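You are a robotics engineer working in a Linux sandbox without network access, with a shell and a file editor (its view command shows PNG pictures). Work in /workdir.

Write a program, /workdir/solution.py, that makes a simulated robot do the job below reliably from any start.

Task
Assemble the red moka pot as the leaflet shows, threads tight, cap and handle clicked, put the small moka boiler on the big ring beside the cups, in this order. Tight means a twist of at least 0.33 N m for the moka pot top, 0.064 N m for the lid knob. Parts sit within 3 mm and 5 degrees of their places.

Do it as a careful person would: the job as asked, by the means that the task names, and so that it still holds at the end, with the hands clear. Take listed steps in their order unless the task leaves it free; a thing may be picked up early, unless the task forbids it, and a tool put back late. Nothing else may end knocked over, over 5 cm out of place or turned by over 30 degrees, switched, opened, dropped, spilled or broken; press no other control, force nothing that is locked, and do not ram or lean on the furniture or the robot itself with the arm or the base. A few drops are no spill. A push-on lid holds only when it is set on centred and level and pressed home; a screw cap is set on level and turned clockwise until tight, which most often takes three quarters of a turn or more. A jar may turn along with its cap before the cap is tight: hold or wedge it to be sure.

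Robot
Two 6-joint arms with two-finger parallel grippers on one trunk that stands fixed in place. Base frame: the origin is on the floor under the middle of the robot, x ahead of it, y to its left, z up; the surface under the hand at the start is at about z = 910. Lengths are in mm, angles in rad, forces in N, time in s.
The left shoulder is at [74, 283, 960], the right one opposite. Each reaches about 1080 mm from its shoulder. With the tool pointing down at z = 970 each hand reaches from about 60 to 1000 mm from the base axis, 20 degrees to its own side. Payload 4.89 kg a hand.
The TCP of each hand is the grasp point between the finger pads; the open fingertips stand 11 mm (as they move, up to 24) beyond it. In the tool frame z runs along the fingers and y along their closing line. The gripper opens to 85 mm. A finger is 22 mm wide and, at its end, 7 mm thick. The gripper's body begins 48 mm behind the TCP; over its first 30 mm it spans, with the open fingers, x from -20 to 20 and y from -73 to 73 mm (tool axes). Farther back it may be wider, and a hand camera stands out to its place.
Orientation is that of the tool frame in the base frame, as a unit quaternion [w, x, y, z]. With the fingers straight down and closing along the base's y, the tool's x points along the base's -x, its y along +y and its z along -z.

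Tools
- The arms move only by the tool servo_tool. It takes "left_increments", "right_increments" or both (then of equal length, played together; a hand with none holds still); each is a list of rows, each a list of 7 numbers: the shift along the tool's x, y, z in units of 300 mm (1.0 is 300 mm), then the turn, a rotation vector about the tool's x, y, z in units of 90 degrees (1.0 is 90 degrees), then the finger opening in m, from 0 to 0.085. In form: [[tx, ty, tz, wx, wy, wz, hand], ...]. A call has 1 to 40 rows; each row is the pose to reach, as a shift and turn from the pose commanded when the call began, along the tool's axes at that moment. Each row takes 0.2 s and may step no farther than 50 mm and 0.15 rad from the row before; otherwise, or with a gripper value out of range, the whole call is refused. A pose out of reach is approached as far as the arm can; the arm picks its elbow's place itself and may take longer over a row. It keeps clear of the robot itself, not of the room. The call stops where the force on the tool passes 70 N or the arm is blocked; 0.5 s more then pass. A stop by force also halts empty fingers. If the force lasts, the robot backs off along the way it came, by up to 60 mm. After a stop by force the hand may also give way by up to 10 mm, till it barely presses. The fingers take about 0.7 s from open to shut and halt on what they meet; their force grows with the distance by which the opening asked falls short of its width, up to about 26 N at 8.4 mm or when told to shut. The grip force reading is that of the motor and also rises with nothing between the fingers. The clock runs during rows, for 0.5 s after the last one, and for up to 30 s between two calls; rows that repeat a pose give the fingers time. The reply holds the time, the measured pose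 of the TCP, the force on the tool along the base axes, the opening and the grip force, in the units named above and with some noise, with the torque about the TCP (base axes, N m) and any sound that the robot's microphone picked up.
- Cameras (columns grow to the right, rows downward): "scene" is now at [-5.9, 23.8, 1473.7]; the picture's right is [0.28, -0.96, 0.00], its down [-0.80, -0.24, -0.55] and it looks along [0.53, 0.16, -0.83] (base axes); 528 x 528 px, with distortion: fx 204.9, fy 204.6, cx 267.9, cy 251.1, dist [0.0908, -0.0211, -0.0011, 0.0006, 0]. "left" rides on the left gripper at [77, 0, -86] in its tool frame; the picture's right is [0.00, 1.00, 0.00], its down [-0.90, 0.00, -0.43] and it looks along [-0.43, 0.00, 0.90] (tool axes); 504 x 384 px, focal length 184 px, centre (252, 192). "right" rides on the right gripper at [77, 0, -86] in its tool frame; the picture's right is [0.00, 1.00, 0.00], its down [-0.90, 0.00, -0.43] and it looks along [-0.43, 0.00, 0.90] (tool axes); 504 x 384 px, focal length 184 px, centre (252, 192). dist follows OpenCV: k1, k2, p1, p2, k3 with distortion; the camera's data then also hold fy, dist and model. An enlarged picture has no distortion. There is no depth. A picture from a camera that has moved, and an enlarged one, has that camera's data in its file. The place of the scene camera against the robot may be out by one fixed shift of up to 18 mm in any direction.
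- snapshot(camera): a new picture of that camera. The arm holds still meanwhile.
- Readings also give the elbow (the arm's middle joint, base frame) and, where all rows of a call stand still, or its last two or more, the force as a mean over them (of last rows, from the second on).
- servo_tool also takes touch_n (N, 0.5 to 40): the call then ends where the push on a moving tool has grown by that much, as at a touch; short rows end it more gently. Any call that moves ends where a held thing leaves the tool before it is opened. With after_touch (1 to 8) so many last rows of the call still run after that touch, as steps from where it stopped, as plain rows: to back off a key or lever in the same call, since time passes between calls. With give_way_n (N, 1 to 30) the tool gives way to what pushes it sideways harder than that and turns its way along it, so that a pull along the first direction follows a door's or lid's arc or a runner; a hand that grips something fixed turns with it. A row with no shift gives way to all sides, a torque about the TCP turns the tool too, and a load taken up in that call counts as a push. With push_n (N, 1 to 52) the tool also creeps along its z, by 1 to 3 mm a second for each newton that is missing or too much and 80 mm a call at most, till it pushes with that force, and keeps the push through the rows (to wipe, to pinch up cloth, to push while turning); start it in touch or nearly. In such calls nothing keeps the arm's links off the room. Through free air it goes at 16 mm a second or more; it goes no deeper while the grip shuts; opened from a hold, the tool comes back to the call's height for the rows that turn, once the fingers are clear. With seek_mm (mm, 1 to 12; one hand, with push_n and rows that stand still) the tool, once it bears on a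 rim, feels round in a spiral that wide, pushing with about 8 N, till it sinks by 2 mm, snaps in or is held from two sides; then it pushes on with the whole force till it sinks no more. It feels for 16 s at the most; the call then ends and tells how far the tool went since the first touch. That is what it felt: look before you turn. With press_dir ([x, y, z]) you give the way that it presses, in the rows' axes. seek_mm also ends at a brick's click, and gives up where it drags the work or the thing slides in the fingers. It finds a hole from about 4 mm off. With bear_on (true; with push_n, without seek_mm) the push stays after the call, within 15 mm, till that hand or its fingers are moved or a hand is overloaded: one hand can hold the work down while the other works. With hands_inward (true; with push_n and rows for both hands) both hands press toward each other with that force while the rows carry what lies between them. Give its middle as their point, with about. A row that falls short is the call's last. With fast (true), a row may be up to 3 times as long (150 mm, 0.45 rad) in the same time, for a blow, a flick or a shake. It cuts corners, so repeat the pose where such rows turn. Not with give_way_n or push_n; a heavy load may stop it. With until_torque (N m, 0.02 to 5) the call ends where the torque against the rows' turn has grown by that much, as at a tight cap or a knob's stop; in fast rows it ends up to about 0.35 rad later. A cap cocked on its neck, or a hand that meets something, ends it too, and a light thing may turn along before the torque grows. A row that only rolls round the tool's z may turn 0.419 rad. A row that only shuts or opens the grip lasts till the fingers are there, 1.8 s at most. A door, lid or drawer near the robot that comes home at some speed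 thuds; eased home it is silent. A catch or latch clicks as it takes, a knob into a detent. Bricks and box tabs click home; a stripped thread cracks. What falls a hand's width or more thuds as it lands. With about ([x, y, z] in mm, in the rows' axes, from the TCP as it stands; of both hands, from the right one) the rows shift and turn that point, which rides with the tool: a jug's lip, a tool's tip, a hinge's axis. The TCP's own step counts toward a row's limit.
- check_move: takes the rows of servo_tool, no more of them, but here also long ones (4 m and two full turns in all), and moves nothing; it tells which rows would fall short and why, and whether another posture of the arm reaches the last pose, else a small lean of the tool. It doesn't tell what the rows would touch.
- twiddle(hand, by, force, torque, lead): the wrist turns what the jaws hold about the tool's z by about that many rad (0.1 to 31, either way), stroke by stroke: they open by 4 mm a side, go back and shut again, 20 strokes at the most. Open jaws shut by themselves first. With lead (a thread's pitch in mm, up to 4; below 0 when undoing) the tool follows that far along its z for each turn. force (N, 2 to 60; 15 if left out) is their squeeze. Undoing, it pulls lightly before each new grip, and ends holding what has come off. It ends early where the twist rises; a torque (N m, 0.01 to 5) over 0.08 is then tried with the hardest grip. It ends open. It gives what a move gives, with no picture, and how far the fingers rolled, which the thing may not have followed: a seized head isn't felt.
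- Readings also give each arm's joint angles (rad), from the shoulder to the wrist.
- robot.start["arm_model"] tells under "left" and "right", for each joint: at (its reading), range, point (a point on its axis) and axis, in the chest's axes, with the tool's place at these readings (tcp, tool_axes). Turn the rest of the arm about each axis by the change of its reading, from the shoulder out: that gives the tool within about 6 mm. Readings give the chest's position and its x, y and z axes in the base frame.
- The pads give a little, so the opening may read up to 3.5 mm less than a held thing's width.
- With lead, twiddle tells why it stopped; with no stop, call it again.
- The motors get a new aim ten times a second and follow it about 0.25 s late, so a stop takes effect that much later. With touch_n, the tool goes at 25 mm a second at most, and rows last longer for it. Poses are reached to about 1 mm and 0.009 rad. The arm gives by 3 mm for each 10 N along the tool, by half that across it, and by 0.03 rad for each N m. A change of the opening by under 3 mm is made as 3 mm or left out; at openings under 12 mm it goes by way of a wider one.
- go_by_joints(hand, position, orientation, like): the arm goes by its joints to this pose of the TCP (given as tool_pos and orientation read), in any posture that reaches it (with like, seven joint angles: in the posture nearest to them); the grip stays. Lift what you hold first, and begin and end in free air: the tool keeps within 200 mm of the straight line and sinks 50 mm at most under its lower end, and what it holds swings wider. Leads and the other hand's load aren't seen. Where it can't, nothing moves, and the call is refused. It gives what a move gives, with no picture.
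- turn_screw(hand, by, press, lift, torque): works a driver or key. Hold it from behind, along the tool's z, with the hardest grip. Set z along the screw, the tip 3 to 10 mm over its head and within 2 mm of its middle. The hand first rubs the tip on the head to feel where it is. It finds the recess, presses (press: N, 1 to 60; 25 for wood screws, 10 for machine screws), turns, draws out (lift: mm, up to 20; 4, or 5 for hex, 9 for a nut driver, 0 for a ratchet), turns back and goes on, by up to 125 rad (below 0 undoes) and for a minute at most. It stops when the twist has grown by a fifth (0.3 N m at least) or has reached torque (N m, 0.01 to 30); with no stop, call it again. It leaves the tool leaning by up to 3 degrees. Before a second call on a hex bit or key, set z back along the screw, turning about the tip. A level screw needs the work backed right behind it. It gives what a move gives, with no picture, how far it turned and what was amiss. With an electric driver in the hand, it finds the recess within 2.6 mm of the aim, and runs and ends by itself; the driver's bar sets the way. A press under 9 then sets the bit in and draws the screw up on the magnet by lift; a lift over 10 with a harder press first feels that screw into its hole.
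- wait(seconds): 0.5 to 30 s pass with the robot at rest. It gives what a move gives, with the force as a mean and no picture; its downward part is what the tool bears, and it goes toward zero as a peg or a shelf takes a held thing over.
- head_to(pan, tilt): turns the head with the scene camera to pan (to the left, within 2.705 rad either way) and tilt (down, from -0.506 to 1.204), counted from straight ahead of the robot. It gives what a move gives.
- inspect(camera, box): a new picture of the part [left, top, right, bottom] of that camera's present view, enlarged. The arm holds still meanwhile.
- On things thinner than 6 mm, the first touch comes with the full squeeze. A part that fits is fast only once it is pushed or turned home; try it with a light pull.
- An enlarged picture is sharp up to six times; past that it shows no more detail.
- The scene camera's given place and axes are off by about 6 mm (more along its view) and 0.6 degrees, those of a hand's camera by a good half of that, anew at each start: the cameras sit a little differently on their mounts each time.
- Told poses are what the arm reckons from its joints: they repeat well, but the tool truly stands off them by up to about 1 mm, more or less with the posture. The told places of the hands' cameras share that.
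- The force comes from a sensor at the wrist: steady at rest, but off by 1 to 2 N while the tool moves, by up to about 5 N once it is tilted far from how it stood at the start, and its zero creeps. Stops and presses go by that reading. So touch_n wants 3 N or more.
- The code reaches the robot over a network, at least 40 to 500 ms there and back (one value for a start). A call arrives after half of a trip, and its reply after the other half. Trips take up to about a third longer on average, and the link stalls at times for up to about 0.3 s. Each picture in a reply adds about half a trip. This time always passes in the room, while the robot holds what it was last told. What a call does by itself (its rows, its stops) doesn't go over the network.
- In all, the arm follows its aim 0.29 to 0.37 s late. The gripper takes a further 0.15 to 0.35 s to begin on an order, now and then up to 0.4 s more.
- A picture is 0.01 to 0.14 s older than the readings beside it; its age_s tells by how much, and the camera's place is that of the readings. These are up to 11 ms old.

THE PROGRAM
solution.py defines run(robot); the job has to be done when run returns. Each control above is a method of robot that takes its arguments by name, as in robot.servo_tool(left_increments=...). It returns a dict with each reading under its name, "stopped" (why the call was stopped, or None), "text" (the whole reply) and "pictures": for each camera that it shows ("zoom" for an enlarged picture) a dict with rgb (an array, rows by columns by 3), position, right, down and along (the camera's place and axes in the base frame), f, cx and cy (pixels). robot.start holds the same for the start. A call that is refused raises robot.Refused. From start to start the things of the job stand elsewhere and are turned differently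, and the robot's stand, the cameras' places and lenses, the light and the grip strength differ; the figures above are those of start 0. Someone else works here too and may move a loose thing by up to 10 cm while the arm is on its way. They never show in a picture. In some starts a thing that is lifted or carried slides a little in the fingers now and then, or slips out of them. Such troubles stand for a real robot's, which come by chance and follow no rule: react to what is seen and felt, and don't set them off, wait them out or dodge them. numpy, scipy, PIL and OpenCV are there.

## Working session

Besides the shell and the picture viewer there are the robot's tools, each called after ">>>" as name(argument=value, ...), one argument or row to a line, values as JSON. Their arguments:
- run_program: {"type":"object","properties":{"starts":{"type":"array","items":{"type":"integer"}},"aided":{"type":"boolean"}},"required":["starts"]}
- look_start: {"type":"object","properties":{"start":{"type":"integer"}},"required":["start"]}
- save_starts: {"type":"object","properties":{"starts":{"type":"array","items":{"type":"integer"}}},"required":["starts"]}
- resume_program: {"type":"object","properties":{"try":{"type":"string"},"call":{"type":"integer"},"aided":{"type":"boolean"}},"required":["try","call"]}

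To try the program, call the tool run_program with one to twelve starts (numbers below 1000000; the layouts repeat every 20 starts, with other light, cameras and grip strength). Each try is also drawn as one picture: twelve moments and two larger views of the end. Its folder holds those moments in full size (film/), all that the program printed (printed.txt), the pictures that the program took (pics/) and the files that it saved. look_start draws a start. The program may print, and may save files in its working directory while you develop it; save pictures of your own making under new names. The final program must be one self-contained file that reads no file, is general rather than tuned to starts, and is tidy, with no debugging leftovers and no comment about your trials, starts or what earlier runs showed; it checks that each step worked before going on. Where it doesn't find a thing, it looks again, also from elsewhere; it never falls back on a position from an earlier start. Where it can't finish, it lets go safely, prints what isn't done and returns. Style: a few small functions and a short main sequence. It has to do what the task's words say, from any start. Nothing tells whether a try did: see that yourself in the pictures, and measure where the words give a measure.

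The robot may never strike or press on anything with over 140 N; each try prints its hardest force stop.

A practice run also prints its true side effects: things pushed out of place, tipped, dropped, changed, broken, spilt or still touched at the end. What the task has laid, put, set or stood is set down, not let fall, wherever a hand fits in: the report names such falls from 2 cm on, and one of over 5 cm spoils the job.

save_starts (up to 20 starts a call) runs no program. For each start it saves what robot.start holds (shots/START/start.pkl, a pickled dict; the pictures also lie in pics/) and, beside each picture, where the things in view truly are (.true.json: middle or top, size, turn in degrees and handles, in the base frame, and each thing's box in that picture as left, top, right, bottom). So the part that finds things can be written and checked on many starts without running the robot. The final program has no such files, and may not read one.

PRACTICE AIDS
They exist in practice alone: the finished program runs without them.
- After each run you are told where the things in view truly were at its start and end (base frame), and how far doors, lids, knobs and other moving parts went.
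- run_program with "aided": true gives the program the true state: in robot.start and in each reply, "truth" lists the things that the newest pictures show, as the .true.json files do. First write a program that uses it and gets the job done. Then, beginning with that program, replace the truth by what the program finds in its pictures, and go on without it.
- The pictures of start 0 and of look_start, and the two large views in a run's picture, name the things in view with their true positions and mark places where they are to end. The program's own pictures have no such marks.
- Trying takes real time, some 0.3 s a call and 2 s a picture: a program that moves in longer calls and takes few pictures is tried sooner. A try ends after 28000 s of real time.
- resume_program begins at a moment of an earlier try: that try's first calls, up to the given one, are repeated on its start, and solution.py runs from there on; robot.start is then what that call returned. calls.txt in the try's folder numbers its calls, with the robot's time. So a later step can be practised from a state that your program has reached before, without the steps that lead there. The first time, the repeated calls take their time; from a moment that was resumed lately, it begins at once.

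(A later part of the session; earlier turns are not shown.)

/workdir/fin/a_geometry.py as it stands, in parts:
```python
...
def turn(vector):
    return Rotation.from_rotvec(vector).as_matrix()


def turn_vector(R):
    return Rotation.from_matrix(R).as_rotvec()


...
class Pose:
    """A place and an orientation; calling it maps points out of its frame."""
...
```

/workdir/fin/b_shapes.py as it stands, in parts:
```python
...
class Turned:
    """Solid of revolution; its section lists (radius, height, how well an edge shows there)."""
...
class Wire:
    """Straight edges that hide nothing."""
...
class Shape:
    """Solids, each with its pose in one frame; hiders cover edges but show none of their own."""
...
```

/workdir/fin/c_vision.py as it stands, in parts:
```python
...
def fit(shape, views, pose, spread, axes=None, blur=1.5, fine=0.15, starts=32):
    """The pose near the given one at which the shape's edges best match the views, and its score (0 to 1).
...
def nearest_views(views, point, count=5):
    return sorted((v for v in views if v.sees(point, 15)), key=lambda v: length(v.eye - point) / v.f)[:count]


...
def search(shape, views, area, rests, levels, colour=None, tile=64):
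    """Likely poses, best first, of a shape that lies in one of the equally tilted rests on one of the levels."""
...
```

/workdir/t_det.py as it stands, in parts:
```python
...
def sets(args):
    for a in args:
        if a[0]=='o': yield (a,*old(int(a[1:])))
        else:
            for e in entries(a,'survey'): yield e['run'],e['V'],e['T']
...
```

View /workdir/pics/leaf.png

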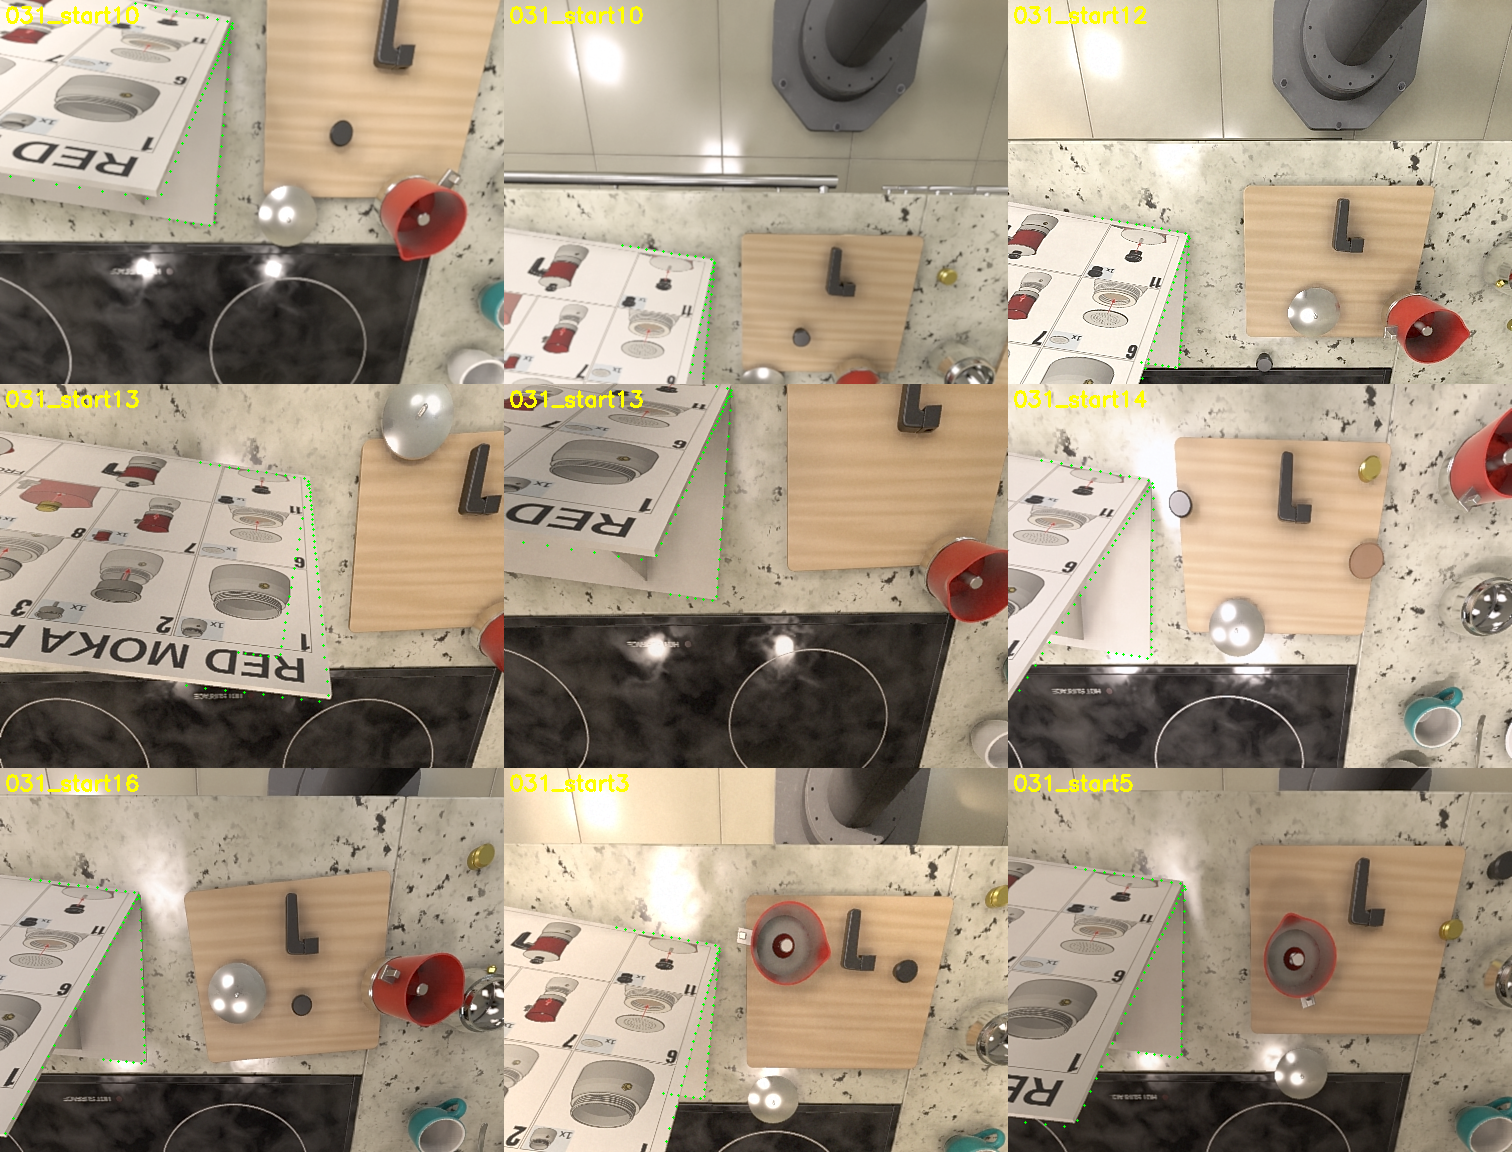

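```bash
cd /workdir; export OMP_NUM_THREADS=1 OPENBLAS_NUM_THREADS=1
cat > t_ring.py <<'EOF'
from t_det import *
LE=Shape(Wire((0,-100,0),(0,0,0),(58,0,100)),Wire((0,0,0),(193,0,0),(193,-50,0)))
for tag,V,T in sets(['031*']):
    r=np.array(T['big ring beside the cups']['top'])
    print([ (R,round(fit(Shape(Turned((R,0,1),(R+.01,0.01,0))),nearest_views(V,r),Pose(r),(1,1,1,0,0,0),fine=.4,starts=8)[1],2)) for R in np.arange(110,116,.5).tolist()])
    RING=Shape(Turned((111.3,0,1),(113.7,0,1)))
    t0=time.time(); F=[]
    for pose in itertools.islice(search(RING,V,((560,1000),(-800,0)),[np.eye(3)],(912,)),3):
        q,sc=fit(RING,nearest_views(V,pose.p),pose,(3,3,1,0,0,0),blur=2,fine=.5,starts=8); F.append((round(sc,2),(q.p-T['big ring beside the cups']['top']).round(1)))
    print(tag,f'{time.time()-t0:.0f}s',*F)
    b=T['moka pot leaflet']; true=Pose([*b['centre'][:2],910],turn(Z*np.radians(b['yaw']+90)))@Pose([-96,210,0])
    for S in (LE,):
        t0=time.time(); F=[]
        for pose in itertools.islice(search(S,V,((260,700),(-650,-150)),[turn(Z*a) for a in np.arange(-.3,.31,.05)],(910,)),12):
            q,sc=fit(S,nearest_views(V,pose(S.middle)),pose,(3,3,0,0,0,.05),blur=2,fine=.5,starts=8); F.append((round(sc,2),(q.p-true.p)[:2].round(0).tolist(),round(math.degrees(turn_vector(q.R@true.R.T)[2]))))
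        print('   ',true.p,f'{time.time()-t0:.0f}s',*sorted(F,reverse=True)[:12:2])
EOF
python3 t_ring.py
```

```text
[(110.0, 0.82), (110.5, 0.8), (111.0, 0.77), (111.5, 0.7), (112.0, 0.71), (112.5, 0.71), (113.0, 0.78), (113.5, 0.81), (114.0, 0.83), (114.5, 0.83), (115.0, 0.82), (115.5, 0.81)]
031_start10 1s (0.61, array([-0.4, -1.1,  1.4])) (0.14, array([ -47.5, -216.4,   -0.4])) (0.1, array([-32.2,   0.3,   0.8]))
    [ 477.16 -319.68  910.  ] 1s (0.5, [-0.0, -2.0], 0) (0.5, [-0.0, -2.0], 0) (0.28, [21.0, -6.0], 1) (0.28, [20.0, -6.0], 1) (0.22, [-76.0, 5.0], 2) (0.19, [18.0, -19.0], 6)
[(110.0, 0.81), (110.5, 0.82), (111.0, 0.81), (111.5, 0.79), (112.0, 0.79), (112.5, 0.79), (113.0, 0.8), (113.5, 0.82), (114.0, 0.81), (114.5, 0.78), (115.0, 0.74), (115.5, 0.7)]
031_start12 1s (0.81, array([ 0.2, -1.3, -0.9])) (0.12, array([-44.1,  63.7,  -0.5])) (0.1, array([ -46.9, -217.6,   -1.6]))
    [ 447.92 -353.52  910.  ] 2s (0.6, [1.0, -2.0], 0) (0.6, [1.0, -2.0], 0) (0.25, [190.0, 219.0], 10) (0.25, [190.0, 218.0], 10) (0.22, [-97.0, 67.0], 10) (0.16, [-53.0, 177.0], 10)
[(110.0, 0.81), (110.5, 0.81), (111.0, 0.81), (111.5, 0.74), (112.0, 0.75), (112.5, 0.74), (113.0, 0.8), (113.5, 0.8), (114.0, 0.8), (114.5, 0.8), (115.0, 0.8), (115.5, 0.8)]
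031_start13 1s (0.14, array([-32.7,  61.5,   0.5])) (0.15, array([ -46.5, -215. ,   -4. ])) (0.1, array([ -46.3, -342.7,    0.6]))
    [ 532.16 -239.68  910.  ] 1s (0.54, [-297.0, -38.0], 8) (0.54, [-297.0, -38.0], 8) (0.34, [-2.0, -1.0], 1) (0.25, [-11.0, -90.0], 0) (0.25, [-11.0, -90.0], 0) (0.22, [-82.0, 53.0], 9)
[(110.0, 0.88), (110.5, 0.88), (111.0, 0.88), (111.5, 0.88), (112.0, 0.8), (112.5, 0.8), (113.0, 0.86), (113.5, 0.86), (114.0, 0.86), (114.5, 0.86), (115.0, 0.86), (115.5, 0.86)]
031_start14 1s (0.13, array([-43.9,  63.2,  -0.9])) (0.15, array([-44.2,  -7.2,  -0.6])) (0.08, array([-263.6,   75.2,    0.6]))
    [ 540.03 -413.57  910.  ] 1s (0.43, [-1.0, -4.0], 1) (0.43, [-1.0, -4.0], 1) (0.32, [-90.0, 244.0], 10) (0.32, [-90.0, 244.0], 10) (0.25, [-32.0, 246.0], 8) (0.24, [85.0, 245.0], 8)
[(110.0, 0.85), (110.5, 0.84), (111.0, 0.8), (111.5, 0.75), (112.0, 0.76), (112.5, 0.75), (113.0, 0.8), (113.5, 0.81), (114.0, 0.79), (114.5, 0.73), (115.0, 0.66), (115.5, 0.59)]
031_start16 1s (0.77, array([ 0.7,  0.4, -2. ])) (0.08, array([ -2.4, 288.4,   1.2])) (0.1, array([ 113.5, -188.7,   -1.2]))
    [ 332.48 -391.12  910.  ] 2s (0.43, [206.0, 273.0], 6) (0.43, [206.0, 273.0], 6) (0.38, [-82.0, 274.0], 6) (0.34, [171.0, 272.0], 7) (0.33, [245.0, 273.0], 6) (0.15, [217.0, 9.0], -3)
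[(110.0, 0.82), (110.5, 0.79), (111.0, 0.74), (111.5, 0.74), (112.0, 0.75), (112.5, 0.75), (113.0, 0.78), (113.5, 0.81), (114.0, 0.81), (114.5, 0.75), (115.0, 0.65), (115.5, 0.56)]
031_start3 1s (0.73, array([ 0.5,  0. , -0.9])) (0.09, array([-34.8,  64.1,  -0.4])) (0.1, array([ -66.2, -213.7,    1.2]))
    [ 393.03 -314.57  910.  ] 1s (0.44, [-2.0, -1.0], 1) (0.44, [-2.0, -1.0], 1) (0.19, [143.0, -66.0], 0) (0.18, [276.0, 205.0], -7) (0.17, [211.0, 207.0], -1) (0.16, [209.0, 201.0], 1)
[(110.0, 0.8), (110.5, 0.79), (111.0, 0.76), (111.5, 0.71), (112.0, 0.72), (112.5, 0.69), (113.0, 0.75), (113.5, 0.79), (114.0, 0.79), (114.5, 0.72), (115.0, 0.64), (115.5, 0.57)]
031_start5 1s (0.73, array([ 0.4, -0.9, -1.3])) (0.09, array([ -43.4, -217.6,   -1. ])) (0.1, array([  47.5, -217.2,   -0.7]))
    [ 327.31 -354.87  910.  ] 1s (0.24, [211.0, 4.0], 7) (0.23, [210.0, -2.0], 7) (0.18, [355.0, 224.0], -6) (0.17, [293.0, 246.0], -9) (0.17, [221.0, 17.0], 0) (0.16, [-34.0, 185.0], 7)
[(110.0, 0.79), (110.5, 0.78), (111.0, 0.74), (111.5, 0.72), (112.0, 0.73), (112.5, 0.72), (113.0, 0.76), (113.5, 0.8), (114.0, 0.81), (114.5, 0.79), (115.0, 0.75), (115.5, 0.69)]
031_start8 1s (0.7, array([ 0.1,  0.7, -0.9])) (0.09, array([-46.1,  65.6,  -0.5])) (0.12, array([  51.4, -214.1,   -0.5]))
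    [ 431.16 -396.68  910.  ] 1s (0.37, [219.0, 279.0], 8) (0.37, [219.0, 279.0], 8) (0.3, [-82.0, 279.0], 9) (0.25, [157.0, 280.0], 7) (0.25, [-38.0, 281.0], 9) (0.2, [15.0, 282.0], 7)
```

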